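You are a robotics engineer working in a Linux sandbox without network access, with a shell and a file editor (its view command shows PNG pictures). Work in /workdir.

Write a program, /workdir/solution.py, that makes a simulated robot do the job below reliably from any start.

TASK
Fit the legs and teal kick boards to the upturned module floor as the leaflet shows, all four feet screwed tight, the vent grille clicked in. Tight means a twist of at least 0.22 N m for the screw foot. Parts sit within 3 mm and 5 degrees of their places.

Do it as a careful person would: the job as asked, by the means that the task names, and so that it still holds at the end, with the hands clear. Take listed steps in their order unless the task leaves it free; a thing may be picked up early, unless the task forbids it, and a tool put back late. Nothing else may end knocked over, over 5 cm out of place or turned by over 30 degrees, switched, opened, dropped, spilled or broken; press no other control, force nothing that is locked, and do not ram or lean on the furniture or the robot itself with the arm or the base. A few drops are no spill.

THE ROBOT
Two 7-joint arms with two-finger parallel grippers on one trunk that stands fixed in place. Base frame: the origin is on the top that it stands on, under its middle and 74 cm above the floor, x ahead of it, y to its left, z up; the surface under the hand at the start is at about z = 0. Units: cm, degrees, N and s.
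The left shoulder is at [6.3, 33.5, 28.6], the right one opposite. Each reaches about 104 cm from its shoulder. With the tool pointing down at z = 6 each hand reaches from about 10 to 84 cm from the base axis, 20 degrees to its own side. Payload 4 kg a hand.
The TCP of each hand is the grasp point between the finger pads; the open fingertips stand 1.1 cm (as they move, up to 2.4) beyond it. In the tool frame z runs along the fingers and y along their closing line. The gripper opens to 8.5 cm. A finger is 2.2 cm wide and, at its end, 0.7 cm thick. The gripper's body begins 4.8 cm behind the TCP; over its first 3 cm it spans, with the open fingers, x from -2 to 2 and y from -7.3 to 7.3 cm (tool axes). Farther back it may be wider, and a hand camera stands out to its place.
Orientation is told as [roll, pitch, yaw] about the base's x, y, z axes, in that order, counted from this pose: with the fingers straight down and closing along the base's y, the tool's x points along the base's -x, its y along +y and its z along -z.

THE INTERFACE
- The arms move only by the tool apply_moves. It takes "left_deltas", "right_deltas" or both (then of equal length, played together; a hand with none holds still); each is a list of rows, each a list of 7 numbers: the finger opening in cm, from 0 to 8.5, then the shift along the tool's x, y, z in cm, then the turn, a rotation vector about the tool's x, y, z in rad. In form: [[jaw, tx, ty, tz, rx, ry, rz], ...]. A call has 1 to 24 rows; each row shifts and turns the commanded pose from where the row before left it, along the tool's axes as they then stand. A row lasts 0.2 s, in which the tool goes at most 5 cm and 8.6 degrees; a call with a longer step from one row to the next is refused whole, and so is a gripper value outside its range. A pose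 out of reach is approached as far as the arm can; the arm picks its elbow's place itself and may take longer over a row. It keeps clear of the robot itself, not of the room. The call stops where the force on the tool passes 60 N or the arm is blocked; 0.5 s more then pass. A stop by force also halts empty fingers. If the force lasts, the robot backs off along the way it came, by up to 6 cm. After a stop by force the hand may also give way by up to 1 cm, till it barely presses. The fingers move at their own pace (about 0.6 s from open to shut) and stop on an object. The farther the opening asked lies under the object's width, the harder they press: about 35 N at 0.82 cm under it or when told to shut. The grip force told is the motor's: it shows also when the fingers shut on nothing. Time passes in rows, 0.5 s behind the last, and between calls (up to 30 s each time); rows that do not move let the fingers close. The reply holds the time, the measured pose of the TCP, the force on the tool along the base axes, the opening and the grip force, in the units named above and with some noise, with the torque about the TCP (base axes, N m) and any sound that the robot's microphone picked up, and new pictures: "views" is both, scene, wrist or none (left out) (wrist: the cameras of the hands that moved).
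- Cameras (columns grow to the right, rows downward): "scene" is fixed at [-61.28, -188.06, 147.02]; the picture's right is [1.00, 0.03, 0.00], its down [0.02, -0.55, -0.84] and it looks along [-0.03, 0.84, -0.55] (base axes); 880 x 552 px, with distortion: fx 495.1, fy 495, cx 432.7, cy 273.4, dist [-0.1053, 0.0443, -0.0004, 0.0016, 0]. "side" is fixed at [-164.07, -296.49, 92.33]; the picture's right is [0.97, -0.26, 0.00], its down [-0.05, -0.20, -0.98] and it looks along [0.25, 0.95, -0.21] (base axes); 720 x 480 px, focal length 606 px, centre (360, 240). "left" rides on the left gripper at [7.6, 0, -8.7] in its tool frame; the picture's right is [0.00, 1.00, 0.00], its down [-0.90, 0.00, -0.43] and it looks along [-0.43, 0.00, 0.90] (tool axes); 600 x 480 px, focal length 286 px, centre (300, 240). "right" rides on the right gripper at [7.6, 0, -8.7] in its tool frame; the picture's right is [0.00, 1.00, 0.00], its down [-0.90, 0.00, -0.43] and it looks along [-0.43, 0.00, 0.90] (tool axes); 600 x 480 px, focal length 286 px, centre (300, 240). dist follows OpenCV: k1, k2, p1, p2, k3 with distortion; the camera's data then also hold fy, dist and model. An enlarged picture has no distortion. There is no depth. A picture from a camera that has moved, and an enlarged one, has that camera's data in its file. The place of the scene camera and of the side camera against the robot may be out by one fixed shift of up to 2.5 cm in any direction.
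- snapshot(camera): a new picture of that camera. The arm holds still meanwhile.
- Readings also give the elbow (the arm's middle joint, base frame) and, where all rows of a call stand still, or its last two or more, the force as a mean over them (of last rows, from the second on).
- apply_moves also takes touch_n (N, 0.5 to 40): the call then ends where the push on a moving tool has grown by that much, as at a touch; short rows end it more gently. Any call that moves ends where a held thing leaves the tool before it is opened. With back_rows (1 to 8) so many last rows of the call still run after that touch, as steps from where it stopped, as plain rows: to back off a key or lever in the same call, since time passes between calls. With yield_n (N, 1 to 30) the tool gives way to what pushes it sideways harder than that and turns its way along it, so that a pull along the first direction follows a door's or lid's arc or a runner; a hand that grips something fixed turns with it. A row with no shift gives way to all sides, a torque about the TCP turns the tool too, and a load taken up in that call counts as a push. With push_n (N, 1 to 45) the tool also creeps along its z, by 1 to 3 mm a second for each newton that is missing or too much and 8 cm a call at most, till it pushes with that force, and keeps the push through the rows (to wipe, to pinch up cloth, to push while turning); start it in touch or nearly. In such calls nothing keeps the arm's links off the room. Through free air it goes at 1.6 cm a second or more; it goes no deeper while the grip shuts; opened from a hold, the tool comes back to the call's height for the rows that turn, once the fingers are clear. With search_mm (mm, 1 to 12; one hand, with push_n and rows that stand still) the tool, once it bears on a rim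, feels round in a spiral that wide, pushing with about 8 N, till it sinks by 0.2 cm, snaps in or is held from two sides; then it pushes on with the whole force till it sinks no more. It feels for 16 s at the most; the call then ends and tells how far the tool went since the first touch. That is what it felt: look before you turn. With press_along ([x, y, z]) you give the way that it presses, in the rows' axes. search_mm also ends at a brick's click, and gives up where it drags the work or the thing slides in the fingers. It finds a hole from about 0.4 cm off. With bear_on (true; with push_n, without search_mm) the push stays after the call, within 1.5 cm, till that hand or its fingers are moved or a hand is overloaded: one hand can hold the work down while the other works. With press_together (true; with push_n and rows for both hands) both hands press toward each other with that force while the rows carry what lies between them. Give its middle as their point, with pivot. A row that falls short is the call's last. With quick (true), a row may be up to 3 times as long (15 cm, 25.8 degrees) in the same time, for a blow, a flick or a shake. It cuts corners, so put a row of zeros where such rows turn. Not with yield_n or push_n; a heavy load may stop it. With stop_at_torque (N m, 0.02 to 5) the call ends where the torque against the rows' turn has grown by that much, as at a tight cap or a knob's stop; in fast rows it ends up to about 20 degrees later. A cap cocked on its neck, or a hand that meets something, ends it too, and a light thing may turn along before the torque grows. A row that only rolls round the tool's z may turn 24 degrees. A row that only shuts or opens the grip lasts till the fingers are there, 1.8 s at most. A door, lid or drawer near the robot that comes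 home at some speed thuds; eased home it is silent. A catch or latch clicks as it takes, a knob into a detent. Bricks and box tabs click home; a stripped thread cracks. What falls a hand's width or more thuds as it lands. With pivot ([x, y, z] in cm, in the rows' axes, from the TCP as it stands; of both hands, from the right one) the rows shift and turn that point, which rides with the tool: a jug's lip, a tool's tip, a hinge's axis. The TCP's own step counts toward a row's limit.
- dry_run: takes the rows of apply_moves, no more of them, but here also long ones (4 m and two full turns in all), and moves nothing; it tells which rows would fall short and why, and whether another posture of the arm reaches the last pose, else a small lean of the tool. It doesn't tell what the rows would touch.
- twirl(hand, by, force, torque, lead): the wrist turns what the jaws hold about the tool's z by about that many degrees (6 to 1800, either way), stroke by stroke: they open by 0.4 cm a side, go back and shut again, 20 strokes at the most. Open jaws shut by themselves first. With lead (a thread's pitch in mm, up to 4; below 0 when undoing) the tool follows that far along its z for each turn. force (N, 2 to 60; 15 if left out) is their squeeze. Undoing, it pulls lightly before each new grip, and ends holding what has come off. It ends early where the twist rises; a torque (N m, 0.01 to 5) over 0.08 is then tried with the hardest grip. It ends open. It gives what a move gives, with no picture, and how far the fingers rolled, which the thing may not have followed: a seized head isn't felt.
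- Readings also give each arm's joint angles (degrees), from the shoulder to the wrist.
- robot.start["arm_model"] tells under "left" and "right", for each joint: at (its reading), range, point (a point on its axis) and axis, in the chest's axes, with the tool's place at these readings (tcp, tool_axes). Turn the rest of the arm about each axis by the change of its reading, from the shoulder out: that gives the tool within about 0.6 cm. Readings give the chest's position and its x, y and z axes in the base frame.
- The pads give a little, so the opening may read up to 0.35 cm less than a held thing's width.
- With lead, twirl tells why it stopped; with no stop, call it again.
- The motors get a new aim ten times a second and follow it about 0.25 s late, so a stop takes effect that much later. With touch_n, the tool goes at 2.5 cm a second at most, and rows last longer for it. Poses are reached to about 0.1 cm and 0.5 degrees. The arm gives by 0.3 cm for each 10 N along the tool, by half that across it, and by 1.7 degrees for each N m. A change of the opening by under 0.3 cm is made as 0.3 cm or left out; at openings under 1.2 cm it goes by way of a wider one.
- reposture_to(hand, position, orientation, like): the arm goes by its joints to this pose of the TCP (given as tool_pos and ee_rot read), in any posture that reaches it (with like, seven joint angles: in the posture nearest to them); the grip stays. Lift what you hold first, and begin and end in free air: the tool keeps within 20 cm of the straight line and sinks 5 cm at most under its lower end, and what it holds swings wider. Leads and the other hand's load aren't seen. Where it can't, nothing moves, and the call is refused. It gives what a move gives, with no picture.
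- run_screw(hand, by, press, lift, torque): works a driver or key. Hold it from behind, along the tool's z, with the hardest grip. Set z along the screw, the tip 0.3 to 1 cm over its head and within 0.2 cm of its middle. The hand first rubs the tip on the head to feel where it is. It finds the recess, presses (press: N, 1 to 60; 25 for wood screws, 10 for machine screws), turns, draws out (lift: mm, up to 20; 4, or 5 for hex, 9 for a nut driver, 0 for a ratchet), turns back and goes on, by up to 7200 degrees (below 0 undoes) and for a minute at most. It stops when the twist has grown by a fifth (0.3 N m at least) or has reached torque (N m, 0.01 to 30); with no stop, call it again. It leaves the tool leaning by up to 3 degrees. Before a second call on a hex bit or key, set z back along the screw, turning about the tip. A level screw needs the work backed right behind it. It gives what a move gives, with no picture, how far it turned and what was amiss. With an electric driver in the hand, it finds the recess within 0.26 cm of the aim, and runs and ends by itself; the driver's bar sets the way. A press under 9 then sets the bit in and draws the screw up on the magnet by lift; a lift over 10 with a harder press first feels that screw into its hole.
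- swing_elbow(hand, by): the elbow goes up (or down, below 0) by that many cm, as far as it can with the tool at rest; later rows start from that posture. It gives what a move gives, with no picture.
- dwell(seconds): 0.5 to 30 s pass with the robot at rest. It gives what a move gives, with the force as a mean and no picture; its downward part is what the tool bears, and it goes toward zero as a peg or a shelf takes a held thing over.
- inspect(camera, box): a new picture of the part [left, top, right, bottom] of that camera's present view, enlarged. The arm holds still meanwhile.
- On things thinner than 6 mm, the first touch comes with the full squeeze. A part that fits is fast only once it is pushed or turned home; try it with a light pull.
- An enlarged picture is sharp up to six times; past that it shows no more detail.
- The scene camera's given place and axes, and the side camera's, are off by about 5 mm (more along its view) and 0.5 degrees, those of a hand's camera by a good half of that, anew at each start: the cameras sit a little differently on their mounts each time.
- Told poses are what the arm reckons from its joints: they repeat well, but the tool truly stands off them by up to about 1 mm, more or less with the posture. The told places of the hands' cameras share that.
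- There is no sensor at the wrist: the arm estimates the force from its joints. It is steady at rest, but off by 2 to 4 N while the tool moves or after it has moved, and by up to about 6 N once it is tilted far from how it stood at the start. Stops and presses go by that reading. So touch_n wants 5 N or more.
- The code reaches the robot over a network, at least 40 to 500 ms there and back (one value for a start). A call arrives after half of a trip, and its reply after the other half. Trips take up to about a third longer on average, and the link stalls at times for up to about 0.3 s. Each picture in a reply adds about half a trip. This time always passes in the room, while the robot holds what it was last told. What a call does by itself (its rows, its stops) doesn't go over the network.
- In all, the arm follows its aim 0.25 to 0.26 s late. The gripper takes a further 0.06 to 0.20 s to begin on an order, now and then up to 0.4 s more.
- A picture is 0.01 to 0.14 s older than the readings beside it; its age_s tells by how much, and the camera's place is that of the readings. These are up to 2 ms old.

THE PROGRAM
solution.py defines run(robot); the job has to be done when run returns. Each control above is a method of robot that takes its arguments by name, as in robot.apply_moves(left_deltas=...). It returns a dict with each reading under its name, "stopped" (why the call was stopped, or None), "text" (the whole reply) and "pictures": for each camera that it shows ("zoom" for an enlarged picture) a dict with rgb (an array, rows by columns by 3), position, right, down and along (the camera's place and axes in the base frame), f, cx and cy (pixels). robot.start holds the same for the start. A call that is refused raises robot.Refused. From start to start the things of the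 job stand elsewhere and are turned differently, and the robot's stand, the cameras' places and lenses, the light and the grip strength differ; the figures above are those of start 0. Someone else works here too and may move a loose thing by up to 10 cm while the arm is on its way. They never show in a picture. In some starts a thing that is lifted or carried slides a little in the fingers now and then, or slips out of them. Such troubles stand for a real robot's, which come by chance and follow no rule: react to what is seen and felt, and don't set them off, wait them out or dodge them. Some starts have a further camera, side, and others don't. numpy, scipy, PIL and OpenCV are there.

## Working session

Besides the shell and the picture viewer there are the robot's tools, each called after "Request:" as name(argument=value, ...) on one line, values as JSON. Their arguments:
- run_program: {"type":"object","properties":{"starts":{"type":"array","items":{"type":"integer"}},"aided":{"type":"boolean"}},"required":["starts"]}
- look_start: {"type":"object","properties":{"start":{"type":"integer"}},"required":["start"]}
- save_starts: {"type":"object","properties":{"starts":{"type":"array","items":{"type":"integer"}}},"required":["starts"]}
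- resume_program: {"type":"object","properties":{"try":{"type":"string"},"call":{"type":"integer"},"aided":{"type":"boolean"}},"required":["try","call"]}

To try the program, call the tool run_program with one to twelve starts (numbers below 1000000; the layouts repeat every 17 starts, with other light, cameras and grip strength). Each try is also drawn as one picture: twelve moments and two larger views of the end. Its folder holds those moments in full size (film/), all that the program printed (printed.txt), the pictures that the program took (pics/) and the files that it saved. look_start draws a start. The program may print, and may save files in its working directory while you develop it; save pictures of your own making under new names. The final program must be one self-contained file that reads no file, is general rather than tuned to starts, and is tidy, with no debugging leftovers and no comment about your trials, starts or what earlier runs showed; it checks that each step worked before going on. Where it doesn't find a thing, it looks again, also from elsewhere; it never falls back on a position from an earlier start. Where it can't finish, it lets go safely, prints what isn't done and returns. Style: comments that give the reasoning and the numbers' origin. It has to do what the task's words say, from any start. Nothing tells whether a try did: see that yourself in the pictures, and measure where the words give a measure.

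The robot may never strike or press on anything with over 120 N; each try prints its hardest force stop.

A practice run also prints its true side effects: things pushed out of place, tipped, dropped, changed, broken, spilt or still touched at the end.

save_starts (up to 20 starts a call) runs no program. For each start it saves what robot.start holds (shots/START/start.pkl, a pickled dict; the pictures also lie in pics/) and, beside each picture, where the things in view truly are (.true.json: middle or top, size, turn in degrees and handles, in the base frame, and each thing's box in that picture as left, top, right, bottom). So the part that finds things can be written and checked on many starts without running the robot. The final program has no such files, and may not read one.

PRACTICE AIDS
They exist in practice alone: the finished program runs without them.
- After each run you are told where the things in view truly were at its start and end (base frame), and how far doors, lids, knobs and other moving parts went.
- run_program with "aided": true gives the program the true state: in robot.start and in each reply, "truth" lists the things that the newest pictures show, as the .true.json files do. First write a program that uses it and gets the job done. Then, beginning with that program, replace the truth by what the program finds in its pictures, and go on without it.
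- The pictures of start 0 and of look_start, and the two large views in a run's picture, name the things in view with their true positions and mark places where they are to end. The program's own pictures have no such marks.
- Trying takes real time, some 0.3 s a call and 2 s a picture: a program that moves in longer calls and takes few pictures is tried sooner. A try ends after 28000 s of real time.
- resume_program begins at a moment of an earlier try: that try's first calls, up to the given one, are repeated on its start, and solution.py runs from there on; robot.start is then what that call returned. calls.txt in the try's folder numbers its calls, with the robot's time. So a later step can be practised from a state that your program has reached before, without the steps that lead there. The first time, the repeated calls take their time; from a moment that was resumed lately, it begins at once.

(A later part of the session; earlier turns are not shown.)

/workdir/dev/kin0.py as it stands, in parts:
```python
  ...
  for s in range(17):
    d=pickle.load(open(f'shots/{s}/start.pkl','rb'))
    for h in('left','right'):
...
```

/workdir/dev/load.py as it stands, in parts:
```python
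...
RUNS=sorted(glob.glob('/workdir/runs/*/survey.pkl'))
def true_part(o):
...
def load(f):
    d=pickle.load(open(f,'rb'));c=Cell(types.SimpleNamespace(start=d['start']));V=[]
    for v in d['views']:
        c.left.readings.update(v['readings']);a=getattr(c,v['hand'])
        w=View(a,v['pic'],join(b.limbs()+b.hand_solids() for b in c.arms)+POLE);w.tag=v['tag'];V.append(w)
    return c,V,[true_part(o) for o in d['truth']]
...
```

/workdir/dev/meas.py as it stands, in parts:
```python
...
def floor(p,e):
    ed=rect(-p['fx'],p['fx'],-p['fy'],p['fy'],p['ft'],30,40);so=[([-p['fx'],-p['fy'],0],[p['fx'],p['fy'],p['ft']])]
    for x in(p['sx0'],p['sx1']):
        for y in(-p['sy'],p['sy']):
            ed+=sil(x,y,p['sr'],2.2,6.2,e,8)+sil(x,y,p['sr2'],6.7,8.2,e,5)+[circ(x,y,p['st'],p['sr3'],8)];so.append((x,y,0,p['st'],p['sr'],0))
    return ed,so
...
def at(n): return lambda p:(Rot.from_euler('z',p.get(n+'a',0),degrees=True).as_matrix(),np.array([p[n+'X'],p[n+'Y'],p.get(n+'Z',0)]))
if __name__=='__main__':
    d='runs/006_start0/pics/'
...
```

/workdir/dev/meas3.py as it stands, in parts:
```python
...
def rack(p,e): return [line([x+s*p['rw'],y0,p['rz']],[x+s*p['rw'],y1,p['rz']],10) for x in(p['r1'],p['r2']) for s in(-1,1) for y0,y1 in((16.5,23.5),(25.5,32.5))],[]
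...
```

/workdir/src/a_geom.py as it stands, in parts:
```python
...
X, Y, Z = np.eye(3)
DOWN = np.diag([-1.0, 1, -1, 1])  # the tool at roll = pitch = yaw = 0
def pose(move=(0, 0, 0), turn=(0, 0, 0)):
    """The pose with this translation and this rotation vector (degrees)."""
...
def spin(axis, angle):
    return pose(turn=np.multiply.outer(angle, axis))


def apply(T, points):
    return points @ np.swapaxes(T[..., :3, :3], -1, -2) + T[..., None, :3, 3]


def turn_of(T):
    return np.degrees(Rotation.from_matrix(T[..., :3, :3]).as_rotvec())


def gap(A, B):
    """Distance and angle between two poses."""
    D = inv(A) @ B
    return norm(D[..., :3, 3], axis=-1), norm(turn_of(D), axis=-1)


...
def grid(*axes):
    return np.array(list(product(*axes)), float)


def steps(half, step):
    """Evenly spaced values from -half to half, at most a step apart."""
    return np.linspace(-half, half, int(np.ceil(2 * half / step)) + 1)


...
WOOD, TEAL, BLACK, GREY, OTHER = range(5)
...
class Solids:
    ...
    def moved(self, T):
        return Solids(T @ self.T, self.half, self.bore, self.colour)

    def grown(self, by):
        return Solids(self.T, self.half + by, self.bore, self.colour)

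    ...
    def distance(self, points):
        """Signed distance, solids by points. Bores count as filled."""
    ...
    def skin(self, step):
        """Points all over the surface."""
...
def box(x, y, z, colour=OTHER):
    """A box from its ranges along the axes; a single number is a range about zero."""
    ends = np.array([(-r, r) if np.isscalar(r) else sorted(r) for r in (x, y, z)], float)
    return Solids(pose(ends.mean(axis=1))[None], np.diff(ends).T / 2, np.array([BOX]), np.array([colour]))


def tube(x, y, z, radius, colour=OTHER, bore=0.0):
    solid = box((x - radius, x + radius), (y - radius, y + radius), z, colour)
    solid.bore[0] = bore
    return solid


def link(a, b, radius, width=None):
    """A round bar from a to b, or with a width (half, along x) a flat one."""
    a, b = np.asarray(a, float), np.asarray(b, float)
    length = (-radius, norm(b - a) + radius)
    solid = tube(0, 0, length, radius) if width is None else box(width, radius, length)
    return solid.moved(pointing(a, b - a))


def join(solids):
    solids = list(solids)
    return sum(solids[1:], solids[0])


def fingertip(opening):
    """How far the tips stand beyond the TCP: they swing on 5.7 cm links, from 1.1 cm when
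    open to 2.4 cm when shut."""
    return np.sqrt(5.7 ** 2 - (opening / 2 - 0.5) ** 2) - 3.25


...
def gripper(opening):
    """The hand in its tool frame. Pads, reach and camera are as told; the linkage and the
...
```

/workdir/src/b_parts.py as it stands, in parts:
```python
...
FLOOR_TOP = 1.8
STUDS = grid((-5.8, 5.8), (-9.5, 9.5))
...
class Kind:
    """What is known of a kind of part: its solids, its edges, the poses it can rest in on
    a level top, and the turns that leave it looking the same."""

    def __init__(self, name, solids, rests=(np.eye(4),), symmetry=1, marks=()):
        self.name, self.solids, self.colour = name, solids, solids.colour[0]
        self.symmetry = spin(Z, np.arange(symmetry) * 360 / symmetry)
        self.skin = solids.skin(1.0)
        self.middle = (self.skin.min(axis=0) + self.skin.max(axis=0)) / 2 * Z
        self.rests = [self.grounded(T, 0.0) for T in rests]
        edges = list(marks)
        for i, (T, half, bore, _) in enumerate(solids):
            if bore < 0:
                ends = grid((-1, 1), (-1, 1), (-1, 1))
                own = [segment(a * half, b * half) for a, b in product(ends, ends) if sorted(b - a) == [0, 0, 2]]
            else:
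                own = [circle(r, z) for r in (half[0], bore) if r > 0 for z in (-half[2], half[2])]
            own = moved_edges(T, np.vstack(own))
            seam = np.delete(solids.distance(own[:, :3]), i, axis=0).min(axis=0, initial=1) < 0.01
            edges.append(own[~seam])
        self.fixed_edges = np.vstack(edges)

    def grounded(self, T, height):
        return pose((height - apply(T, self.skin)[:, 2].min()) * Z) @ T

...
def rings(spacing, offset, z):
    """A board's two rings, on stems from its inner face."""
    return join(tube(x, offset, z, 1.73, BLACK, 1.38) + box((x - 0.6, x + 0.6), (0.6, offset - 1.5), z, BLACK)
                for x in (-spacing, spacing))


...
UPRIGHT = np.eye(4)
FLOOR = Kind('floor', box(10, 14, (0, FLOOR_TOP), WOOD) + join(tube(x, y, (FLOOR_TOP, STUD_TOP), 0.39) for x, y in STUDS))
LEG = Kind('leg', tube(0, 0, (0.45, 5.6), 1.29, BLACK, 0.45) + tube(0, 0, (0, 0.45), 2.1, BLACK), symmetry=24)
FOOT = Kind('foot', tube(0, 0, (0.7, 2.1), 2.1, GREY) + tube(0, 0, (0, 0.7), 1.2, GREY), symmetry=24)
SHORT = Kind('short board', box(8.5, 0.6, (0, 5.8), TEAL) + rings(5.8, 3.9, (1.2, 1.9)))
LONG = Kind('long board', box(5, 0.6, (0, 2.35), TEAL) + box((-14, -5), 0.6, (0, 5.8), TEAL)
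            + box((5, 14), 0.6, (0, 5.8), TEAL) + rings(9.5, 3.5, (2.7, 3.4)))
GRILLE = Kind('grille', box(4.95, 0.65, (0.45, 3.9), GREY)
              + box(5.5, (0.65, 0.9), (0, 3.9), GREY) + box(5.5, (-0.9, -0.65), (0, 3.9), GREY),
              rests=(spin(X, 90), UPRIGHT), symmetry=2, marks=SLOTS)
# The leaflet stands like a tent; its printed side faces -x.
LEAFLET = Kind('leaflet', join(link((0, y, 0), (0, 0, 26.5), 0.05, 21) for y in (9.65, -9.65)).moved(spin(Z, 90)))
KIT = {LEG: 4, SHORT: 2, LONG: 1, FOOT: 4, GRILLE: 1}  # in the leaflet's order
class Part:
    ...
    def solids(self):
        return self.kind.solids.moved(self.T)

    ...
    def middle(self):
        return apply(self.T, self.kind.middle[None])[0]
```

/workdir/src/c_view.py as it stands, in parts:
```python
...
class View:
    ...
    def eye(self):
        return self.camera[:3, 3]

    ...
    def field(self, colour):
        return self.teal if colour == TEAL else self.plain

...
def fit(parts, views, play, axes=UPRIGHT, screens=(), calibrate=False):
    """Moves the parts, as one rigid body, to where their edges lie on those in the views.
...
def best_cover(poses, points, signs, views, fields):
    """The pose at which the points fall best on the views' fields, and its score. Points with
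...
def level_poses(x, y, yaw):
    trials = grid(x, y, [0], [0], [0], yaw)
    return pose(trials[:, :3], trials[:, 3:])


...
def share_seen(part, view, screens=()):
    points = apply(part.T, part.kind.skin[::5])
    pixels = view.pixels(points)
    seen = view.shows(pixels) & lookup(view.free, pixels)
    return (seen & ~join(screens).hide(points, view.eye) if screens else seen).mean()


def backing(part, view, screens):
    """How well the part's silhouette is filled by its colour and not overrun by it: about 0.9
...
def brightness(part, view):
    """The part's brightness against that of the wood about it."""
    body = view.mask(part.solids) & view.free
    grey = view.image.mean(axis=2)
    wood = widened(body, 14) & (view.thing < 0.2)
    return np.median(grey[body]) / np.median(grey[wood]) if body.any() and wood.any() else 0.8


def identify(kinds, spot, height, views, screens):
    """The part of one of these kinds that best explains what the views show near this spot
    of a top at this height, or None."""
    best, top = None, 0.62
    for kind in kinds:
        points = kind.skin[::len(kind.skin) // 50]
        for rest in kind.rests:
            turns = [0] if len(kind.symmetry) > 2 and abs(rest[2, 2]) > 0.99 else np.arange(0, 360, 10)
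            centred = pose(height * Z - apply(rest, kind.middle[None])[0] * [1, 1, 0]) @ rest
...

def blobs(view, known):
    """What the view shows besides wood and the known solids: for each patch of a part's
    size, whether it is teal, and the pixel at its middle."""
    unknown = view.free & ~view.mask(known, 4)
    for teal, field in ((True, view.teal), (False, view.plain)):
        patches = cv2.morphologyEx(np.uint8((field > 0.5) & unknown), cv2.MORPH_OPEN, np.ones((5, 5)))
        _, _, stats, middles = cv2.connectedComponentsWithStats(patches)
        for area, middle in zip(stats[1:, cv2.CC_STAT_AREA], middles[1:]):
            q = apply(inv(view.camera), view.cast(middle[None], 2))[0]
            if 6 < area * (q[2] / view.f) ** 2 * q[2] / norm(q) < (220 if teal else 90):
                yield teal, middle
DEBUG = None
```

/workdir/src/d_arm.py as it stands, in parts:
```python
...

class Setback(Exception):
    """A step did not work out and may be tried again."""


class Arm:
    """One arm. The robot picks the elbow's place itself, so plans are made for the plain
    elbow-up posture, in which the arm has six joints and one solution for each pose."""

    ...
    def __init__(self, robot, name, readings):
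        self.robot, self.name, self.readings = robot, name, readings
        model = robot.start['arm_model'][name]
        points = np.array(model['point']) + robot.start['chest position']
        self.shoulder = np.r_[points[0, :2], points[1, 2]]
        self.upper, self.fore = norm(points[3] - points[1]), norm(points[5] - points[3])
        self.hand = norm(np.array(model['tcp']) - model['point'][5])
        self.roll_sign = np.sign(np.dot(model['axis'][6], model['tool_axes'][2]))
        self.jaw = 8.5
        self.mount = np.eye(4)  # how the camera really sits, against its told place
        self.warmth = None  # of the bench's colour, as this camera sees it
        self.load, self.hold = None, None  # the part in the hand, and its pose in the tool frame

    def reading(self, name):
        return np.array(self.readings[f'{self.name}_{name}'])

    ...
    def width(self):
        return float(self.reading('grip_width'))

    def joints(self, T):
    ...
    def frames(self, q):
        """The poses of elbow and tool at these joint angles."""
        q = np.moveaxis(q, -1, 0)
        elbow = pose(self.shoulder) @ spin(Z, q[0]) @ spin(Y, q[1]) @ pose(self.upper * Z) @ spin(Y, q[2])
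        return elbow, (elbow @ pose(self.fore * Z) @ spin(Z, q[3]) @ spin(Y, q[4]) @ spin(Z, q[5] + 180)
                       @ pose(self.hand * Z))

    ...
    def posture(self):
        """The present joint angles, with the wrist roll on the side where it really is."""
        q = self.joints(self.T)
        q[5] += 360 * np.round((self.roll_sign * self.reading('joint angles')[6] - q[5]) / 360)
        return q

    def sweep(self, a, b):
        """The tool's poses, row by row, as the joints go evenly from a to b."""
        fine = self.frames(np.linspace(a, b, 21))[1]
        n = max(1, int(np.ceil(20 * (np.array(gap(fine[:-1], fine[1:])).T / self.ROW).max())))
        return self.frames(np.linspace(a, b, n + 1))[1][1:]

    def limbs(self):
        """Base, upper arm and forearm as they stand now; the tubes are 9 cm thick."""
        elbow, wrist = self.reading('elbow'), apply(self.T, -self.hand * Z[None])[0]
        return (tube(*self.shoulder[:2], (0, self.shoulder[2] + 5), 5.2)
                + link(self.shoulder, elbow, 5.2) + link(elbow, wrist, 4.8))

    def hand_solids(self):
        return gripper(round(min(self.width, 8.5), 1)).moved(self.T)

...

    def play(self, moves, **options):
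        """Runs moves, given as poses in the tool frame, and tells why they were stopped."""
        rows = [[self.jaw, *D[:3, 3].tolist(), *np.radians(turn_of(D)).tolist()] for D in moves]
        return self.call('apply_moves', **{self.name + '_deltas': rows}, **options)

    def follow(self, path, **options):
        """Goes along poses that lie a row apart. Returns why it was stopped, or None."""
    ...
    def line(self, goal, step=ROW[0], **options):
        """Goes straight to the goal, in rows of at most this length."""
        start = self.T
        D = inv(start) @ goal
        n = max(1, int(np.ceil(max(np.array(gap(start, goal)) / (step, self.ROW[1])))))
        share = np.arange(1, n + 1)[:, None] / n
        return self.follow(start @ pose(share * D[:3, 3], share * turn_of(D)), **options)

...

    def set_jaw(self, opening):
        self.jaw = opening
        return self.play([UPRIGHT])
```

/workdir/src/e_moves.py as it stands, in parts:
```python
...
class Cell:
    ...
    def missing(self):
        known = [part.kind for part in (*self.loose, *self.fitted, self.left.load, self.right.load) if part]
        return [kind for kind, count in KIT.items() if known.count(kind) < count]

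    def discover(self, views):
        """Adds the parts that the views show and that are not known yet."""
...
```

View /workdir/pics/m.png

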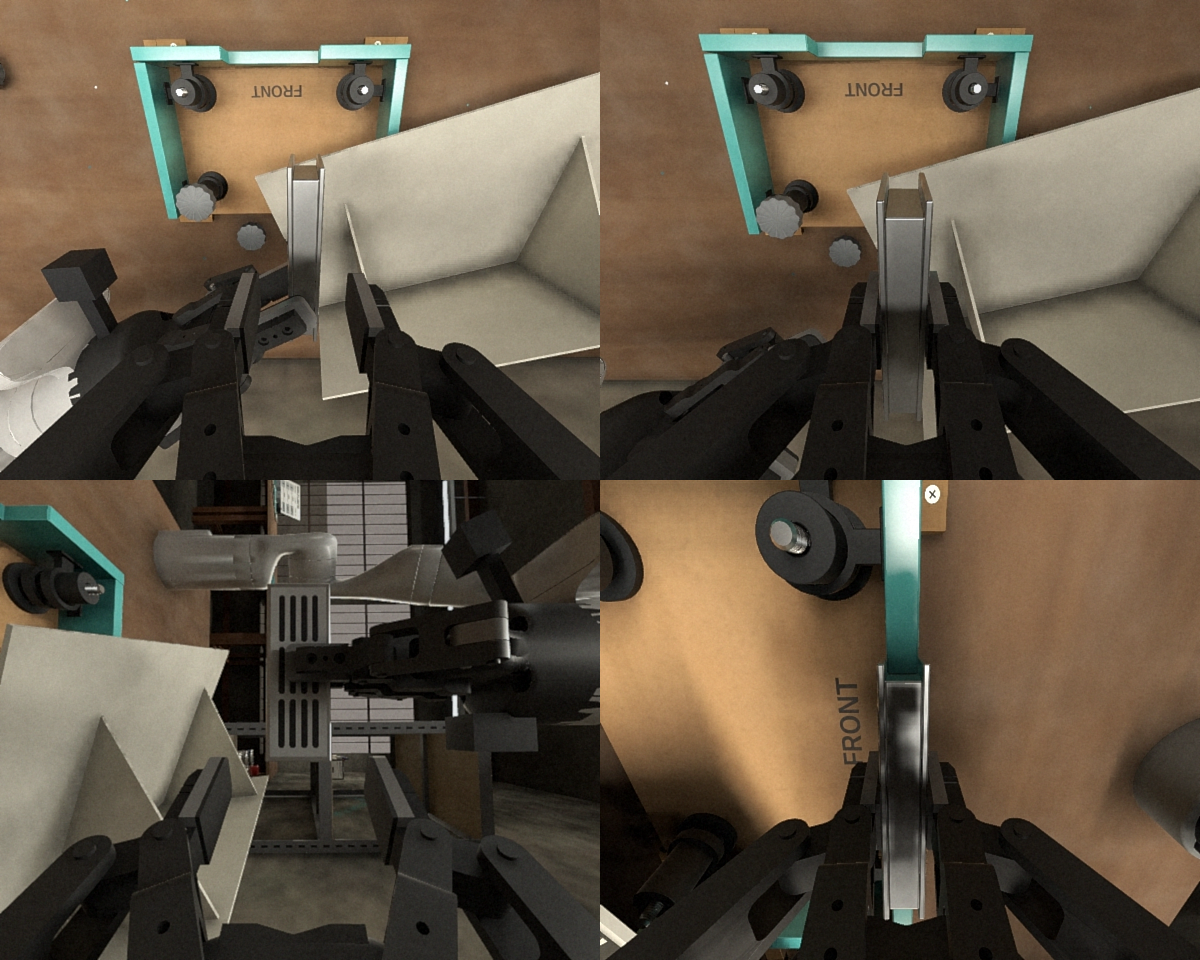

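```bash
cd /workdir; cp -r src src_old1; python - <<'EOF'
import re
p='src/c_view.py';s=open(p).read()
a=s.index('def identify(');b=s.index('def blobs(')
s=s[:a]+'''def likeness(part, views, screens):
    """Fits a part that lies on a top to the views, and tells how well it explains them (0 to 1)."""
    # A board in the rack stands 0.5 cm above the bench.
    match = fit([part], views, (1, 1, 0.6 * (part.kind.colour == TEAL), 0, 0, 8), screens=screens)
    backed = [b for b in (backing(part, view, screens) for view in views) if b is not None]
    if not backed:
        return 0.0
    # Legs show about half the wood's brightness, feet nearly one and a half times it.
    light = np.median([brightness(part, view) for view in views])
    return 0.6 * np.median(backed) + 0.4 * match - 0.3 * (light > 1 if part.kind is LEG else light < 0.65)


def identify(kinds, spot, height, views, screens):
    """The part of one of these kinds that best explains what the views show near this spot
    of a top at this height, or None. The usual ways to lie are tried first."""
    best, top = None, 0.68
    for usual, kind in product((True, False), kinds):
        if not usual and top > 0.82:
            break
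        body = kind.solids[kind.solids.colour == kind.colour].skin(1.0)
        points, reach = body[::len(body) // 50], 1.3 + 0.3 * body[:, 0].max()
        for rest in kind.rests[:kind.usual] if usual else kind.rests[kind.usual:]:
            centred = pose(height * Z - apply(rest, kind.middle[None])[0] * [1, 1, 0]) @ rest
            near = sorted((v for v in views if share_seen(Part(kind, pose(spot) @ centred), v, screens) > 0.5),
                          key=lambda v: norm(v.eye - spot))[:5]
            turns = [0] if kind.round and abs(rest[2, 2]) > 0.99 else np.arange(0, 360, 10)
            shifts = steps(reach, max(0.6, reach / 6))
            T, cover = best_cover(level_poses(spot[0] + shifts, spot[1] + shifts, turns) @ centred, points,
                                  np.ones(len(points)), near,
                                  [cv2.GaussianBlur(v.field(kind.colour), (0, 0), 2) for v in near])
            if cover < 0.4:
                continue
            # The silhouette hardly tells a part from the same turned end for end; its edges do.
            about = pose(Part(kind, T).middle)
            for turn in (0, 180) if len(turns) > 1 and kind is not GRILLE else (0,):
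                part = Part(kind, about @ spin(Z, turn) @ inv(about) @ T)
                score = likeness(part, near, screens)
                if score > top:
                    best, top = part, score
    return best


'''+s[b:].replace('DEBUG = None\n','').replace('DEBUG = None','')
open(p,'w').write(s)
p='src/b_parts.py';s=open(p).read()
s=s.replace('''    a level top, and the turns that leave it looking the same."""

    def __init__(self, name, solids, rests=(np.eye(4),), symmetry=1, marks=()):
        self.name, self.solids, self.colour = name, solids, solids.colour[0]
        self.symmetry = spin(Z, np.arange(symmetry) * 360 / symmetry)
''','''    a level top (given as tilts about x, the usual ones first), and the turns that leave it
    looking the same."""

    def __init__(self, name, solids, rests=(0,), usual=1, symmetry=1, marks=()):
        self.name, self.solids, self.colour, self.usual = name, solids, solids.colour[0], usual
        self.symmetry, self.round = spin(Z, np.arange(symmetry) * 360 / symmetry), symmetry > 2
''').replace("self.rests = [self.grounded(T, 0.0) for T in rests]","self.rests = [self.grounded(spin(X, tilt), 0.0) for tilt in rests]")
s=s.replace("BLACK), symmetry=24)","BLACK),\n           rests=(0, 99, 180), symmetry=24)").replace("GREY), symmetry=24)","GREY),\n            rests=(0, 180, 90), symmetry=24)")
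s=s.replace("rings(5.8, 3.9, (1.2, 1.9)))","rings(5.8, 3.9, (1.2, 1.9)),\n             rests=(0, 90, -13, -128, 180))").replace("rings(9.5, 3.5, (2.7, 3.4)))","rings(9.5, 3.5, (2.7, 3.4)), rests=(0, 90, -30, -153, 180))")
s=s.replace("rests=(spin(X, 90), UPRIGHT), symmetry=2","rests=(90, 0), usual=2, symmetry=2")
open(p,'w').write(s)
EOF
cat > dev/s3.py <<'EOF'
exec(open('dev/load.py').read())
_l=likeness
def likeness(p,*a):
    s=_l(p,*a);log.append((p,s));return s
for f in RUNS:
    if len(sys.argv)>1 and not any(f.endswith('start%s/survey.pkl'%a) for a in sys.argv[1:]): continue
    c,V,P=load(f);tf=[p for p in P if p.kind is FLOOR][0];c.floor=fl=Part(FLOOR,tf.T);c.leaflet=[p for p in P if p.kind is LEAFLET][0]
    W=[v for v in V if v.tag in('low','high','first')]
    m=fit([fl],W,(1,1,0,0,0,1),calibrate=True);t=time.time();log=[]
    c.discover(W);out=''
    for p in c.loose:
        q=min(P,key=lambda q:norm(q.middle-p.middle));a=[a for r,a in log if r is p][0]
        ang=min(gap(p.T@S,q.T)[1] for S in p.kind.symmetry)
        out+=' %s%s %.0f/%.0f/%.0f'%(p.kind.name[:2],'' if q.kind is p.kind else '!!',10*norm(q.middle-p.middle),ang,a*100)
    rej=sorted([(round(a,2),p.kind.name[:2]) for p,a in log if p not in c.loose])[::-1][:3]
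    print(f.split('/')[-2][9:],'%.0fs'%(time.time()-t),len(log),[k.name for k in c.missing()],out,[(float(a),b) for a,b in rej])
    if len(sys.argv)>1:
        for p,a in log: print(p.kind.name,p.middle,turn_of(p.T).round(),np.array(a),p in c.loose)
EOF
python dev/s3.py
```

```text
1 14s 42 []  fo 2/0/93 le 1/0/92 fo 1/0/94 gr 1/0/84 le 1/0/93 le 1/0/91 fo 1/0/92 le 1/0/90 sh 1/0/91 fo 2/0/94 sh 2/0/92 lo 3/0/95 [(0.82, 'lo'), (0.8, 'sh'), (0.78, 'sh')]
15 10s 38 []  sh 2/0/88 sh 1/1/94 gr 1/0/89 le 1/0/91 le 1/0/93 fo 1/0/91 le 1/0/89 fo 1/0/92 lo 1/1/92 le 1/0/92 fo 1/0/91 fo 1/0/90 [(0.82, 'lo'), (0.8, 'sh'), (0.79, 'fo')]
102 13s 51 []  le 2/0/87 le 2/0/91 fo 0/0/94 fo 1/0/94 gr 1/180/95 le 1/0/88 le 1/0/93 fo 1/0/94 lo 1/0/94 sh 2/0/95 sh 2/0/89 fo 1/0/90 [(0.82, 'lo'), (0.78, 'sh'), (0.74, 'sh')]
104 10s 30 []  le 1/0/91 gr 1/180/94 le 0/0/89 fo 1/0/93 le 1/0/91 fo 0/0/89 fo 1/0/87 le 0/0/88 fo 1/0/93 sh 1/0/92 sh 2/0/94 lo 2/0/94 [(0.83, 'lo'), (0.77, 'sh'), (0.66, 'sh')]
105 10s 43 []  gr 0/180/96 le 0/0/93 fo 2/0/95 fo 1/0/95 fo 1/0/93 le 2/0/87 le 1/0/91 le 0/0/89 fo 1/0/89 lo 2/0/91 sh 2/0/91 sh 2/0/91 [(0.8, 'lo'), (0.77, 'sh'), (0.76, 'sh')]
107 16s 44 []  le 1/0/92 fo 1/0/94 le 1/0/87 le 0/0/91 le 1/0/92 fo 0/0/90 gr 1/0/91 fo 1/0/93 sh 1/0/95 sh 0/0/94 fo 1/0/91 lo 1/0/95 [(0.83, 'lo'), (0.8, 'sh'), (0.79, 'sh')]
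108 19s 69 []  le 2/0/92 fo 1/0/93 fo 1/0/93 fo 1/0/92 le 1/0/91 gr 1/0/89 fo 2/0/91 le 1/0/80 sh 1/0/93 sh 2/0/86 le 2/0/81 lo 1/0/89 [(0.79, 'sh'), (0.79, 'lo'), (0.73, 'sh')]
109 13s 34 []  le 1/0/87 fo 1/0/93 fo 1/0/91 le 1/0/86 gr 0/0/97 fo 1/0/92 fo 1/0/88 sh 1/0/87 le 1/0/92 le 2/0/84 sh 1/0/91 lo 1/0/91 [(0.82, 'lo'), (0.78, 'sh'), (0.73, 'sh')]
110 12s 44 []  fo 1/0/94 le 1/0/98 le 1/0/96 le 1/0/91 fo 1/0/95 fo 1/0/96 gr 2/179/92 le 1/0/94 fo 1/0/91 lo 1/0/94 sh 1/0/88 sh 1/0/94 [(0.83, 'lo'), (0.79, 'sh'), (0.77, 'sh')]
111 13s 52 []  le 0/0/92 le 1/0/95 gr 1/0/85 fo 1/0/94 le 0/0/93 fo 1/0/94 fo 1/0/89 le 1/0/88 sh 2/0/94 sh 2/0/95 fo 1/0/88 lo 3/0/93 [(0.8, 'sh'), (0.79, 'sh'), (0.79, 'lo')]
112 11s 50 []  fo 1/0/95 le 0/0/92 le 0/0/92 gr 0/180/97 fo 1/0/94 le 1/0/93 le 1/0/88 fo 0/0/92 lo 1/0/93 sh 1/0/95 sh 1/0/95 fo 0/0/94 [(0.81, 'sh'), (0.81, 'lo'), (0.8, 'sh')]
113 14s 39 []  fo 2/0/93 fo 2/0/96 fo 2/0/92 gr 1/0/95 le 2/0/90 le 1/0/87 le 1/0/89 le 1/0/90 fo 1/0/91 sh 2/0/94 sh 1/0/91 lo 2/0/88 [(0.77, 'sh'), (0.77, 'sh'), (0.75, 'lo')]
114 13s 32 []  le 1/0/94 fo 0/0/97 gr 1/0/94 fo 1/0/94 le 0/0/85 le 1/0/89 fo 0/0/95 fo 0/0/90 le 1/0/90 sh 2/0/93 sh 1/0/93 lo 2/0/96 [(0.83, 'lo'), (0.78, 'sh'), (0.78, 'sh')]
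115 12s 29 []  gr 1/0/94 le 1/0/88 fo 1/0/93 fo 1/0/94 le 1/0/91 le 0/0/91 fo 0/0/88 fo 1/0/91 le 0/0/89 sh 1/0/92 sh 1/0/93 lo 1/0/93 [(0.83, 'lo'), (0.8, 'sh'), (0.76, 'sh')]
```

```bash
cd /workdir; sed -i 's/-128, 180/-142, 180/' src/b_parts.py; python - <<'EOF'
p='src/d_arm.py';s=open(p).read()
a=s.index('    def limbs(self):');b=s.index('    def play(')
s=s[:a]+'''    def limbs(self, T=None):
        """Base, upper arm and forearm as they stand now, or would with the tool at T.
        The tubes are 9 cm thick."""
        elbow = self.reading('elbow') if T is None else self.frames(self.joints(T))[0][:3, 3]
        wrist = apply(self.T if T is None else T, -self.hand * Z[None])[0]
        return (tube(*self.shoulder[:2], (0, self.shoulder[2] + 5), 5.2)
                + link(self.shoulder, elbow, 5.2) + link(elbow, wrist, 4.8))

    def body(self, T=None):
        opening = round(min(self.width, 8.5), 1)
        return self.limbs(T) + gripper(opening).moved(self.T if T is None else T)

    def call(self, method, **arguments):
        reply = getattr(self.robot, method)(**arguments)
        self.readings.update(reply)
        if self.load:
            self.load.T = self.T @ self.grip.hold
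            if self.jaw == 0 and self.width < self.grip.width - 0.6:
                part, self.load = self.load, None
                raise Setback(f'the {part.kind.name} slipped out of the fingers', part.middle)
        return reply

'''+s[b:]
s=s.replace('''class Setback(Exception):
    """A step did not work out and may be tried again."""
''','''class Setback(Exception):
    """A step did not work out and may be tried again. With a spot, a part went missing there."""

    def __init__(self, why, spot=None):
        super().__init__(why)
        self.spot = spot
''')
s=s.replace("        self.load, self.hold = None, None  # the part in the hand, and its pose in the tool frame\n","        self.load = self.grip = None  # the part in the hand, and how it is held\n")
s=s.replace('''    def set_jaw(self, opening):
        self.jaw = opening
        return self.play([UPRIGHT])
''','''    def set_jaw(self, opening):
        self.jaw = opening
        self.play([UPRIGHT])

    def close(self, part, grip):
        """Shuts the fingers on the part. They read up to 0.35 cm less than its width."""
        self.set_jaw(0.0)
        if not -0.45 < self.width - grip.width < 0.25:
            self.set_jaw(grip.opening)
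            return False
        self.load, self.grip = part, grip
        return True

    def release(self):
        self.load = None
        self.set_jaw(self.grip.opening)

    def back_off(self, by):
        self.line(self.T @ pose(-by * Z))

    def rise(self, by):
        self.line(pose(by * Z) @ self.T)
''')
open(p,'w').write(s)
EOF
cat > src/e_grips.py <<'EOF'


# ------------------------------------------------------------------------------- grips

class Grip:
    """A way to hold a part: the tool's pose in the part's frame, the part's width between
    the pads, and a cost that ranks the grips."""

    def __init__(self, T, width, cost=0.0):
        self.T, self.hold, self.width, self.cost = T, inv(T), width, cost
        self.opening = width + 2.0


def grips(kind, points, approaches, closing, width, bite, leans, cost=0.0):
    """Grips on these points of a part. The hand comes along an approach, leaning about its
    closing line, and the fingertips' deepest corner reaches by bite past the point."""
    found = []
    for point, approach, side, lean in product(points, approaches, (1,) if kind.round else (1, -1), leans):
        y = side * closing
        z = spin(y, lean)[:3, :3] @ approach
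        reach = (bite - 1.1 * abs(np.sin(np.radians(lean)))) / np.cos(np.radians(lean))
        T = pose(point + (reach - fingertip(width)) * z)
        T[:3, :3] = np.c_[np.cross(y, z), y, z]
        if gripper(width + 0.2).distance(apply(inv(T), kind.skin)).min() > 0:
            found.append(Grip(T, width, cost + (lean / 45) ** 2 + 0.03 * abs(point[0])))
    return found


def leans(most):
    return np.arange(-most, most + 1, 15)


# The first grips of each kind are those that fit it. The others take a part that lies on
# its side or its head; their bite leaves the fingertips 2.5 mm above the bench.
GRIPS = {
    LEG: grips(LEG, [(0, 0, 3.8)], [-Z, Z], Y, 2.58, 1.2, leans(45))
    + grips(LEG, [(0, 0, 3.0)], [X], Y, 2.58, 1.2, leans(45), 0.3),
    FOOT: grips(FOOT, [(0, 0, 1.4)], [-Z], Y, 4.2, 0.7, leans(30))
    + grips(FOOT, [(0, 0, 1.4)], [Z], Y, 4.2, 0.45, leans(30))
    + grips(FOOT, [(0, 0, 1.4)], [X], Y, 4.2, 1.2, leans(45), 0.3),
    SHORT: grips(SHORT, grid((0, -1.5, 1.5), [0], [4.4]), [-Z], Y, 1.2, 1.2, leans(30))
    + grips(SHORT, grid((0, -2.5, 2.5), [0], [1.4]), [Z], Y, 1.2, 1.2, leans(30))
    + grips(SHORT, grid((0, -2.5, 2.5), [0], [2.9]), [Y, -Y], Z, 5.8, 0.35, leans(30)),
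    LONG: grips(LONG, grid((0, -1.5, 1.5), [0], [1.6]), [-Z], Y, 1.2, 0.7, leans(30))
    + grips(LONG, grid((0, -3, 3), [0], [1.2]), [Z], Y, 1.2, 0.8, leans(30))
    + grips(LONG, grid((0, -3, 3), [0], [1.17]), [Y, -Y], Z, 2.35, 0.35, leans(30)),
    GRILLE: grips(GRILLE, grid((0, -0.8, 0.8), [0], [2.5]), [-Z], Y, 1.8, 1.3, leans(15))
    + grips(GRILLE, grid((0, -3.7, 3.7), [0], [1.4]), [Z], Y, 1.8, 1.3, leans(30))
    + grips(GRILLE, grid((0, -3.7, 3.7), [0], [1.95]), [Y, -Y], Z, 3.9, 0.65, leans(30)),
}

# The leaflet's places, in the floor's frame: the long board closes the side marked FRONT.
# With each goes the height above it from which on the part slides over a stud or into the notch.
PLACES = {
    LEG: ([pose((x, y, FLOOR_TOP)) for x, y in STUDS], 6.7),
    SHORT: ([pose((0, -13.4, FLOOR_TOP)), pose((0, 13.4, FLOOR_TOP), 180 * Z)], 5.5),
    LONG: ([pose((-9.3, 0, FLOOR_TOP), -90 * Z)], 5.8),
    FOOT: ([pose((x, y, 7.4)) for x, y in STUDS], 1.1),
    GRILLE: ([pose((-9.3, 0, 3.7), -90 * Z)], 3.9),
}
EOF
git mv src/e_moves.py src/f_cell.py 2>/dev/null || mv src/e_moves.py src/f_cell.py
cat > src/f_cell.py <<'EOF'


# ------------------------------------------------------------------------ moving about

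TABLE = box((-15, 80), 150, (-4, 0))
POLE = tube(0, 0, (0, 100), 3.0) + tube(0, 0, (0, 4), 6.0)
# The jig, in the floor's frame: corner blocks, and the two rails of the board rack.
JIG = (join(box((8 * x, 12 * x), (12 * y, 16 * y), (0, 1.5)) for x, y in grid((-1, 1), (-1, 1)))
       + join(box((x - 0.9, x + 0.9), (17, 42), (0, 1.25)) for x in (-0.5, 4.5)))
# A shelf rack stands beyond the bench's left end.
SHELF = box((-7, 60), (64, 120), (0, 120))
STAND_OFF = 6.0  # from where the hand comes straight in to a grip


def tool_at(x, y, z, yaw, lean=0.0):
    """A tool pose that points down. The camera looks toward the heading yaw; a lean swings
    the fingers that way too, which lifts the camera's side."""
    return pose((x, y, z), yaw * Z) @ DOWN @ spin(Y, -lean)


def drawn_back(T):
    """The tool at T and on its straight way there."""
    return T @ pose(np.outer([0, 0.5, 1], -STAND_OFF * Z))


@lru_cache(None)
def probe(opening):
    """Points on the hand, dense on the fingers and sparser on the body."""
    solids = gripper(round(opening, 1))
    return np.vstack([solids[:12].skin(1.2), solids[12:].skin(3.0)])


def clearances(points, obstacles):
    """How near the points come to each solid, up to 4 cm."""
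    points = points.reshape(-1, 3)
    room = obstacles.distance(points[::12]).min(axis=1)
    near = room < 8
    room[near] = obstacles[near].distance(points).min(axis=1)
    return np.minimum(room, 4)


class Cell:
    """The two arms and what is known to stand about them."""

    def __init__(self, robot):
        readings = dict(robot.start)
        self.left, self.right = self.arms = [Arm(robot, name, readings) for name in ('left', 'right')]
        self.floor = self.leaflet = None
        self.loose, self.fitted = [], []

    def other(self, arm):
        return self.right if arm is self.left else self.left

    def parts(self):
        return [part for part in (*self.loose, *self.fitted, self.left.load, self.right.load) if part]

    def screens(self, *leave_out):
        """The solids of all known things but these."""
        return [part.solids for part in (self.floor, self.leaflet, *self.parts()) if part and part not in leave_out]

    def missing(self):
        known = [part.kind for part in self.parts()]
        return [kind for kind, count in KIT.items() if known.count(kind) < count]

    def obstacles(self, arm, leave_out=None, alone=False):
        """All that the arm must not touch; the bench and the floor's panel come first. Where a
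        size is known only roughly, or the robot would refuse to come nearer, the solid is grown."""
        solids = TABLE
        if self.floor:
            solids += self.floor.solids + (JIG + SHELF).moved(self.floor.T)
        solids += POLE.grown(1.5) + join(a.limbs()[:1] for a in self.arms).grown(1.0)
        # Until the leaflet is found, the whole back of the bench is taken to be as high as it.
        solids += self.leaflet.solids.grown(1.0) if self.leaflet else box((48, 80), 150, (0, 27))
        if not alone:
            solids += self.other(arm).body().grown(1.5)
        return join([solids] + [part.solids for part in self.parts() if part not in (leave_out, arm.load)])

    def room(self, arm, poses, obstacles, opening, carried=()):
        """The clearance that hand, forearm and carried points keep from each solid over these poses."""
        points = np.vstack([probe(round(opening, 1)), np.reshape(carried, (-1, 3))])
        forearm = apply(arm.frames(arm.joints(poses))[0], np.outer(np.linspace(0, arm.fore, 7), Z))
        return np.minimum(clearances(apply(poses, points), obstacles),
                          obstacles.distance(forearm.reshape(-1, 3)).min(axis=1) - 5)

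    def route(self, arm, goal):
        """A free path to the goal, or None. Both ends are lifted over the work; if that is
        not enough, postures in between are drawn at random."""
        obstacles = self.obstacles(arm)
        carried = apply(arm.grip.hold, arm.load.kind.skin) if arm.load else ()
        opening = max(arm.width, arm.jaw)
        wanted = np.minimum(2.0, self.room(arm, np.array([arm.T, goal]), obstacles, opening, carried) - 0.25)
        start, end = arm.posture(), arm.joints(goal)

        def lifted(T, q, height):
            T = pose((height - T[2, 3]) * Z) @ T if height > T[2, 3] else None
            return [arm.joints(T)] if T is not None and np.abs(arm.joints(T) - q).max() < 70 else []

        def free(a, b):
            path = arm.sweep(a, b, 0.5)
            return all((self.room(arm, path[i:i + 6], obstacles, opening, carried) > wanted).all()
                       for i in range(0, len(path), 6))

        chance = np.random.default_rng(0)
        for attempt in range(90):
            height = (17, 24, 33)[attempt % 3]
            between = (start + end) / 2 + chance.normal(size=6) * (10 + attempt / 4)
            stops = [start, *lifted(arm.T, start, height), *[between][:attempt >= 3], *lifted(goal, end, height), end]
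            if np.isfinite(arm.strain(arm.frames(np.array(stops[1:]))[1])).all() and all(map(free, stops, stops[1:])):
                return np.concatenate(list(map(arm.sweep, stops, stops[1:])))

    def travel(self, arm, goal):
        path = self.route(arm, goal) if np.isfinite(arm.strain(goal)) else None
        if path is None:
            raise Setback(f'no free way for the {arm.name} hand')
        stopped = arm.follow(path)
        if stopped or (np.array(gap(arm.T, goal)) > (0.6, 2.5)).any():
            raise Setback(f'the {arm.name} hand did not get there ({stopped or "out of reach"})')
        if norm(arm.limbs().T[1, :3, 3] - arm.limbs(arm.T).T[1, :3, 3]) > 5:
            arm.call('swing_elbow', hand=arm.name, by=20)

    def parking(self, arm):
        """A pose aside, 48 cm from the floor's middle on the arm's own side."""
        goal = tool_at(28, self.floor.T[1, 3] + 48 * np.sign(arm.shoulder[1]), 32, 0)
        return goal @ spin(Z, np.clip(arm.posture()[5], -90, 90) - arm.joints(goal)[5])

    def park(self, arm):
        if gap(arm.T, self.parking(arm))[0] > 3:
            self.travel(arm, self.parking(arm))

    # Choosing among poses and grips. Costs add up; an infinite one means that it can't be done.

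    def workspace(self, arm, leave_out=None):
        """The obstacles once the other arm is parked."""
        other = self.other(arm)
        return self.obstacles(arm, leave_out, alone=True) + other.body(self.parking(other)).grown(2.5)

    def easiest(self, arm, places, grip, obstacles, rise):
        """Of these poses of a part, the one at which this grip is easiest to take or let go,
        with its cost. The open hand needs room along its axis, the shut one upward."""
        tools = places @ grip.T
        strain = np.maximum(arm.strain(tools), np.maximum(arm.strain(tools @ pose(-STAND_OFF * Z)),
                                                          arm.strain(pose(rise * Z) @ tools)))
        strain += (arm.joints(tools)[:, 5] / 400) ** 2
        strain[tools[:, 2, 2] > -0.45] = np.inf  # any flatter, and the wrist meets the bench
        least, best = np.inf, None
        for i in np.argsort(strain):
            if strain[i] >= least - 0.1:
                break
            room = np.minimum(self.room(arm, drawn_back(tools[i]), obstacles, grip.opening),
                              self.room(arm, pose(np.outer([0, 0.5, 1], rise * Z)) @ tools[i], obstacles, grip.width))
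            # The bench and the panel are known to a millimetre, so nearness to them costs nothing.
            cost = strain[i] + 2 * (np.maximum(0, 1.2 - room[2:]) ** 2).sum()
            if room.min() > 0.12 and cost < least:
                least, best = cost, places[i]
        return least, best

    def vacant(self, kind):
        """The places that still want a part of this kind."""
        places = [self.floor.T @ place for place in PLACES[kind][0]]
        return [T for T in places if not any(part.kind is kind and gap(part.T, T)[0] < 2 for part in self.fitted)]

    def seating(self, arm, kind, grip, part=None):
        """The cost of fitting a part with this grip, and its pose there. A foot must be held
        square, since it is turned in the same grip."""
        if kind is FOOT and grip.T[2, 2] > -np.cos(np.radians(9)):
            return np.inf, None
        places = np.concatenate([T @ kind.symmetry for T in self.vacant(kind)])
        return self.easiest(arm, places, grip, self.workspace(arm, part), PLACES[kind][1] + 3)

    def passing(self, giver, kind, give, part=None):
        """The cost of passing a part to the other hand so that this can fit it; the part's
        pose as the hands meet, and the taker's grip."""
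        taker, best = self.other(giver), (np.inf, None, None)
        obstacles = self.obstacles(giver, part, alone=True)
        for take in sorted(GRIPS[kind], key=lambda grip: grip.cost):
            if take.cost >= best[0] or take.T[2, 2] > -0.7:
                continue
            room = min(clearances(apply(drawn_back(a.T), probe(a.opening)), gripper(b.width).moved(b.T)).min()
                       for a, b in ((take, give), (give, take)))
            cost = take.cost + 2 * max(0, 1.2 - room) ** 2
            if room < 0.3 or cost >= best[0]:
                continue
            cost += self.seating(taker, kind, take, part)[0]
            hands = (giver, give), (taker, take)
            strain = sum(np.maximum(arm.strain(MEETINGS @ grip.T), arm.strain(MEETINGS @ grip.T @ pose(-STAND_OFF * Z)))
                         + (arm.joints(MEETINGS @ grip.T)[:, 3:] / 250) ** 2 @ np.ones(3) for arm, grip in hands)
            for i in np.argsort(strain)[:25]:
                if cost + strain[i] >= best[0]:
                    break
                T = MEETINGS[i]
                if all(self.room(arm, drawn_back(T @ grip.T), obstacles + other.limbs(T @ others.T), grip.opening).min() > 3
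                       for (arm, grip), (other, others) in (hands, hands[::-1])):
                    best = cost + strain[i], T, take
        return best

    def staging(self, arm, kind, grip, part=None):
        """The cost of setting a part down in the open, upright if the grip allows it, and its pose there."""
        obstacles = self.workspace(arm, part)
        spots = grid(steps(10, 4) + 33, steps(48, 4) + self.floor.T[1, 3], [2])
        room = obstacles[1:].distance(spots).min(axis=0) - np.abs(kind.skin[:, 0]).max()
        spots = spots[np.argsort(0.03 * np.abs(spots[:, 1] - arm.shoulder[1]) - np.minimum(room, 6))[:3]] * [1, 1, 0]
        for rest in kind.rests:
            places = np.concatenate([level_poses([x], [y], np.arange(0, 360, 30)) for x, y, _ in spots]) @ rest
            if kind.round and abs(rest[2, 2]) < 0.99:
                places = np.concatenate([places @ turn for turn in kind.symmetry])
            cost, place = self.easiest(arm, places, grip, obstacles, 8)
            if place is not None:
                return cost, place
        return np.inf, None

    def choose(self, kind):
        """The part to take next, the arm, its grip and the part's pose for it. Best is a grip
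        that fits the part at once, next one from which the other hand can take it, and last
        one that brings it into the open."""
        picks = []
        for part, arm in product((part for part in self.loose if part.kind is kind), self.arms):
            obstacles = self.workspace(arm, part)
            for grip in GRIPS[kind]:
                cost, T = self.easiest(arm, part.T @ kind.symmetry[:None if kind.round else 1], grip, obstacles, 8)
                picks.append((cost + grip.cost + 0.02 * abs(part.middle[1] - arm.shoulder[1]), part, arm, grip, T))
        picks.sort(key=lambda pick: pick[0])
        for onward in (self.seating, self.passing, self.staging):
            least, best = np.inf, None
            for cost, part, arm, grip, T in picks:
                if cost < least:
                    cost += onward(arm, kind, grip, part)[0]
                    if cost < least:
                        least, best = cost, (part, arm, grip, T)
            if best:
                return best
        raise Setback(f'no hand can get at the {kind.name}')


# Where a part may be passed from hand to hand: before the robot's chest, turned any way.
MEETINGS = np.array([pose(spot) @ spin(Z, yaw) @ spin(Y, pitch) @ spin(Z, roll)
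                     for spot in grid((32, 40), (-10, 10), (24, 32))
                     for yaw, pitch, roll in grid(range(0, 360, 30), range(0, 181, 30), range(0, 360, 30))
                     if 0 < pitch < 180 or roll == 0])
EOF
python - <<'EOF'
p='/workdir/src/d_arm.py';s=open(p).read()
s=s.replace('''    def sweep(self, a, b):
        """The tool's poses, row by row, as the joints go evenly from a to b."""
        fine = self.frames(np.linspace(a, b, 21))[1]
        n = max(1, int(np.ceil(20 * (np.array(gap(fine[:-1], fine[1:])).T / self.ROW).max())))''','''    def sweep(self, a, b, rows=1.0):
        """The tool's poses, so many rows apart, as the joints go evenly from a to b."""
        fine = self.frames(np.linspace(a, b, 21))[1]
        n = max(1, int(np.ceil(20 / rows * (np.array(gap(fine[:-1], fine[1:])).T / self.ROW).max())))''')
open(p,'w').write(s)
p='/workdir/dev/load.py';s=open(p).read()
s=s.replace("b.limbs()+b.hand_solids()","b.body()")
open(p,'w').write(s)
EOF
cat > dev/p1.py <<'EOF'
import time;t=time.time()
exec(open('dev/load.py').read())
import json
print('import',time.time()-t,{k.name:len(g) for k,g in GRIPS.items()},len(MEETINGS),len(probe(4.0)))
def layout(s):
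    d=pickle.load(open(f'shots/{s}/start.pkl','rb'));seen={}
    for cam in d['pictures']:
        for o in json.load(open(f'shots/{s}/pics/000_{cam}.true.json'))['things']: seen[(o['name'],tuple(o['centre']))]=o
    c=Cell(types.SimpleNamespace(start=d));P=[true_part(o) for o in seen.values()]
    c.floor=[p for p in P if p.kind is FLOOR][0];c.leaflet=[p for p in P if p.kind is LEAFLET][0];c.loose=[p for p in P if p.kind in KIT]
    return c
def lean(g): return np.degrees(np.arcsin(np.clip(g[2,0],-1,1)))
if __name__=='__main__':
  for s in map(int,sys.argv[1:]):
    c=layout(s);out=''
    for kind,n in KIT.items():
        for i in range(n):
            if not any(p.kind is kind for p in c.loose): continue
            t=time.time()
            try: part,arm,grip,T=c.choose(kind)
            except Setback as e: out+=' FAIL '+str(e);continue
            cost,S=c.seating(arm,kind,grip,part);how=''
            if S is None:
                cost,M,take=c.passing(arm,kind,grip,part);how='PASS'
                if M is None:
                    cost,S=c.staging(arm,kind,grip,part);how='STAGE'+str(S[:2,3].round());S=c.vacant(kind)[0]
                else:
                    S=c.seating(c.other(arm),kind,take,part)[1];how+=str((grip.T[:3,3].round(1),take.T[:3,3].round(1),round(lean(take.T)),M[:3,3],(M@grip.T)[:3,2].round(1),(M@take.T)[:3,2].round(1))).replace('array','').replace(' ','')
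            c.loose.remove(part);c.fitted.append(Part(kind,S))
            out+=' %s:%s%.0f%s/%.1f(%.0fs)'%(kind.name[:2],arm.name[0],lean(T@grip.T),how,cost,time.time()-t)
    print(s,out)
EOF
python dev/p1.py 0 5 9 10 13 15
```

```text
import 1.0651187896728516 {'leg': 13, 'foot': 17, 'short board': 120, 'long board': 118, 'grille': 108} 5952 958
0  le:r0/0.2(5s) le:r-15/0.2(4s) le:r-30/0.2(2s) le:r-45/0.2(1s) sh:l0/0.0(1s) sh:l0/0.1(1s) lo:l-15/0.0(0s) fo:r0/0.0(3s) fo:r0/0.0(3s) fo:r-30STAGE[ 23. -33.]/0.0(1s) gr:r0PASS(([3.7,1.6,2.]),([-1.2,0.,3.8]),-15,([40.,-10.,32.]),([0.5,0.4,-0.7]),([-0.2,-0.8,-0.6]))/0.6(8s)
5  le:r0/0.2(4s) le:r0/0.2(2s) le:r0/0.2(1s) le:r-30/0.2(1s) sh:l0/0.0(1s) sh:l0/0.1(1s) lo:l-15/0.1(0s) fo:r0/0.0(6s) fo:r0/0.0(7s) fo:r0/0.5(6s) fo:r0/0.6(3s) gr:r-30PASS(([4.8,1.9,2.]),([-0.8,0.,3.6]),0,([40.,-10.,24.]),([0.6,0.1,-0.7]),([-0.4,-0.7,-0.5]))/0.6(3s)
9  le:r0/0.2(3s) le:r0/0.2(2s) le:r0/0.2(1s) le:r-30/0.2(1s) sh:l0/0.0(1s) sh:l0/0.1(1s) lo:l-15/0.1(0s) fo:r0/0.0(5s) fo:r0/0.0(3s) fo:r0/0.5(2s) fo:r-30STAGE[ 31. -33.]/0.0(1s) gr:r0/0.3(1s)
10  le:r0/0.2(3s) le:r0/0.2(2s) le:r-30/0.2(2s) le:r-30/0.2(1s) sh:l0/0.0(1s) sh:l0/0.1(1s) lo:l-15/0.0(0s) fo:r0/0.0(4s) fo:l0/0.0(5s) fo:r0/0.5(5s) fo:l0/0.5(1s) gr:r-15PASS(([-4.2,1.8,2.]),([0.8,0.,3.6]),0,([40.,10.,32.]),([-0.2,0.9,-0.5]),([0.2,-0.4,-0.9]))/0.6(8s)
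13  le:l0/0.2(6s) le:l0/0.2(4s) le:r-15/0.2(3s) le:r-30/0.2(1s) sh:l0/0.0(1s) sh:l-15/0.0(0s) lo:l30/1.3(0s) fo:r0/0.0(3s) fo:l0/0.1(3s) fo:r0/0.5(3s) fo:l-30STAGE[23. 57.]/0.0(2s) gr:l15PASS(([-4.2,1.8,2.]),([0.8,0.,3.6]),0,([40.,10.,32.]),([0.3,-0.5,-0.8]),([0.,0.9,-0.5]))/0.5(14s)
15  le:r0/0.2(2s) le:r0/0.2(1s) le:r-15/0.2(1s) le:r-15/0.2(0s) sh:r0/0.0(1s) sh:r-15/0.0(1s) lo:l-15/0.4(1s) fo:r0/0.0(2s) fo:r0/0.1(1s) fo:r0/0.6(1s) fo:r-15STAGE[ 31. -49.]/0.0(1s) gr:r-15PASS(([-4.2,1.8,2.]),([0.8,0.,3.6]),0,([40.,10.,32.]),([-0.2,0.9,-0.5]),([0.2,-0.4,-0.9]))/0.6(2s)
```

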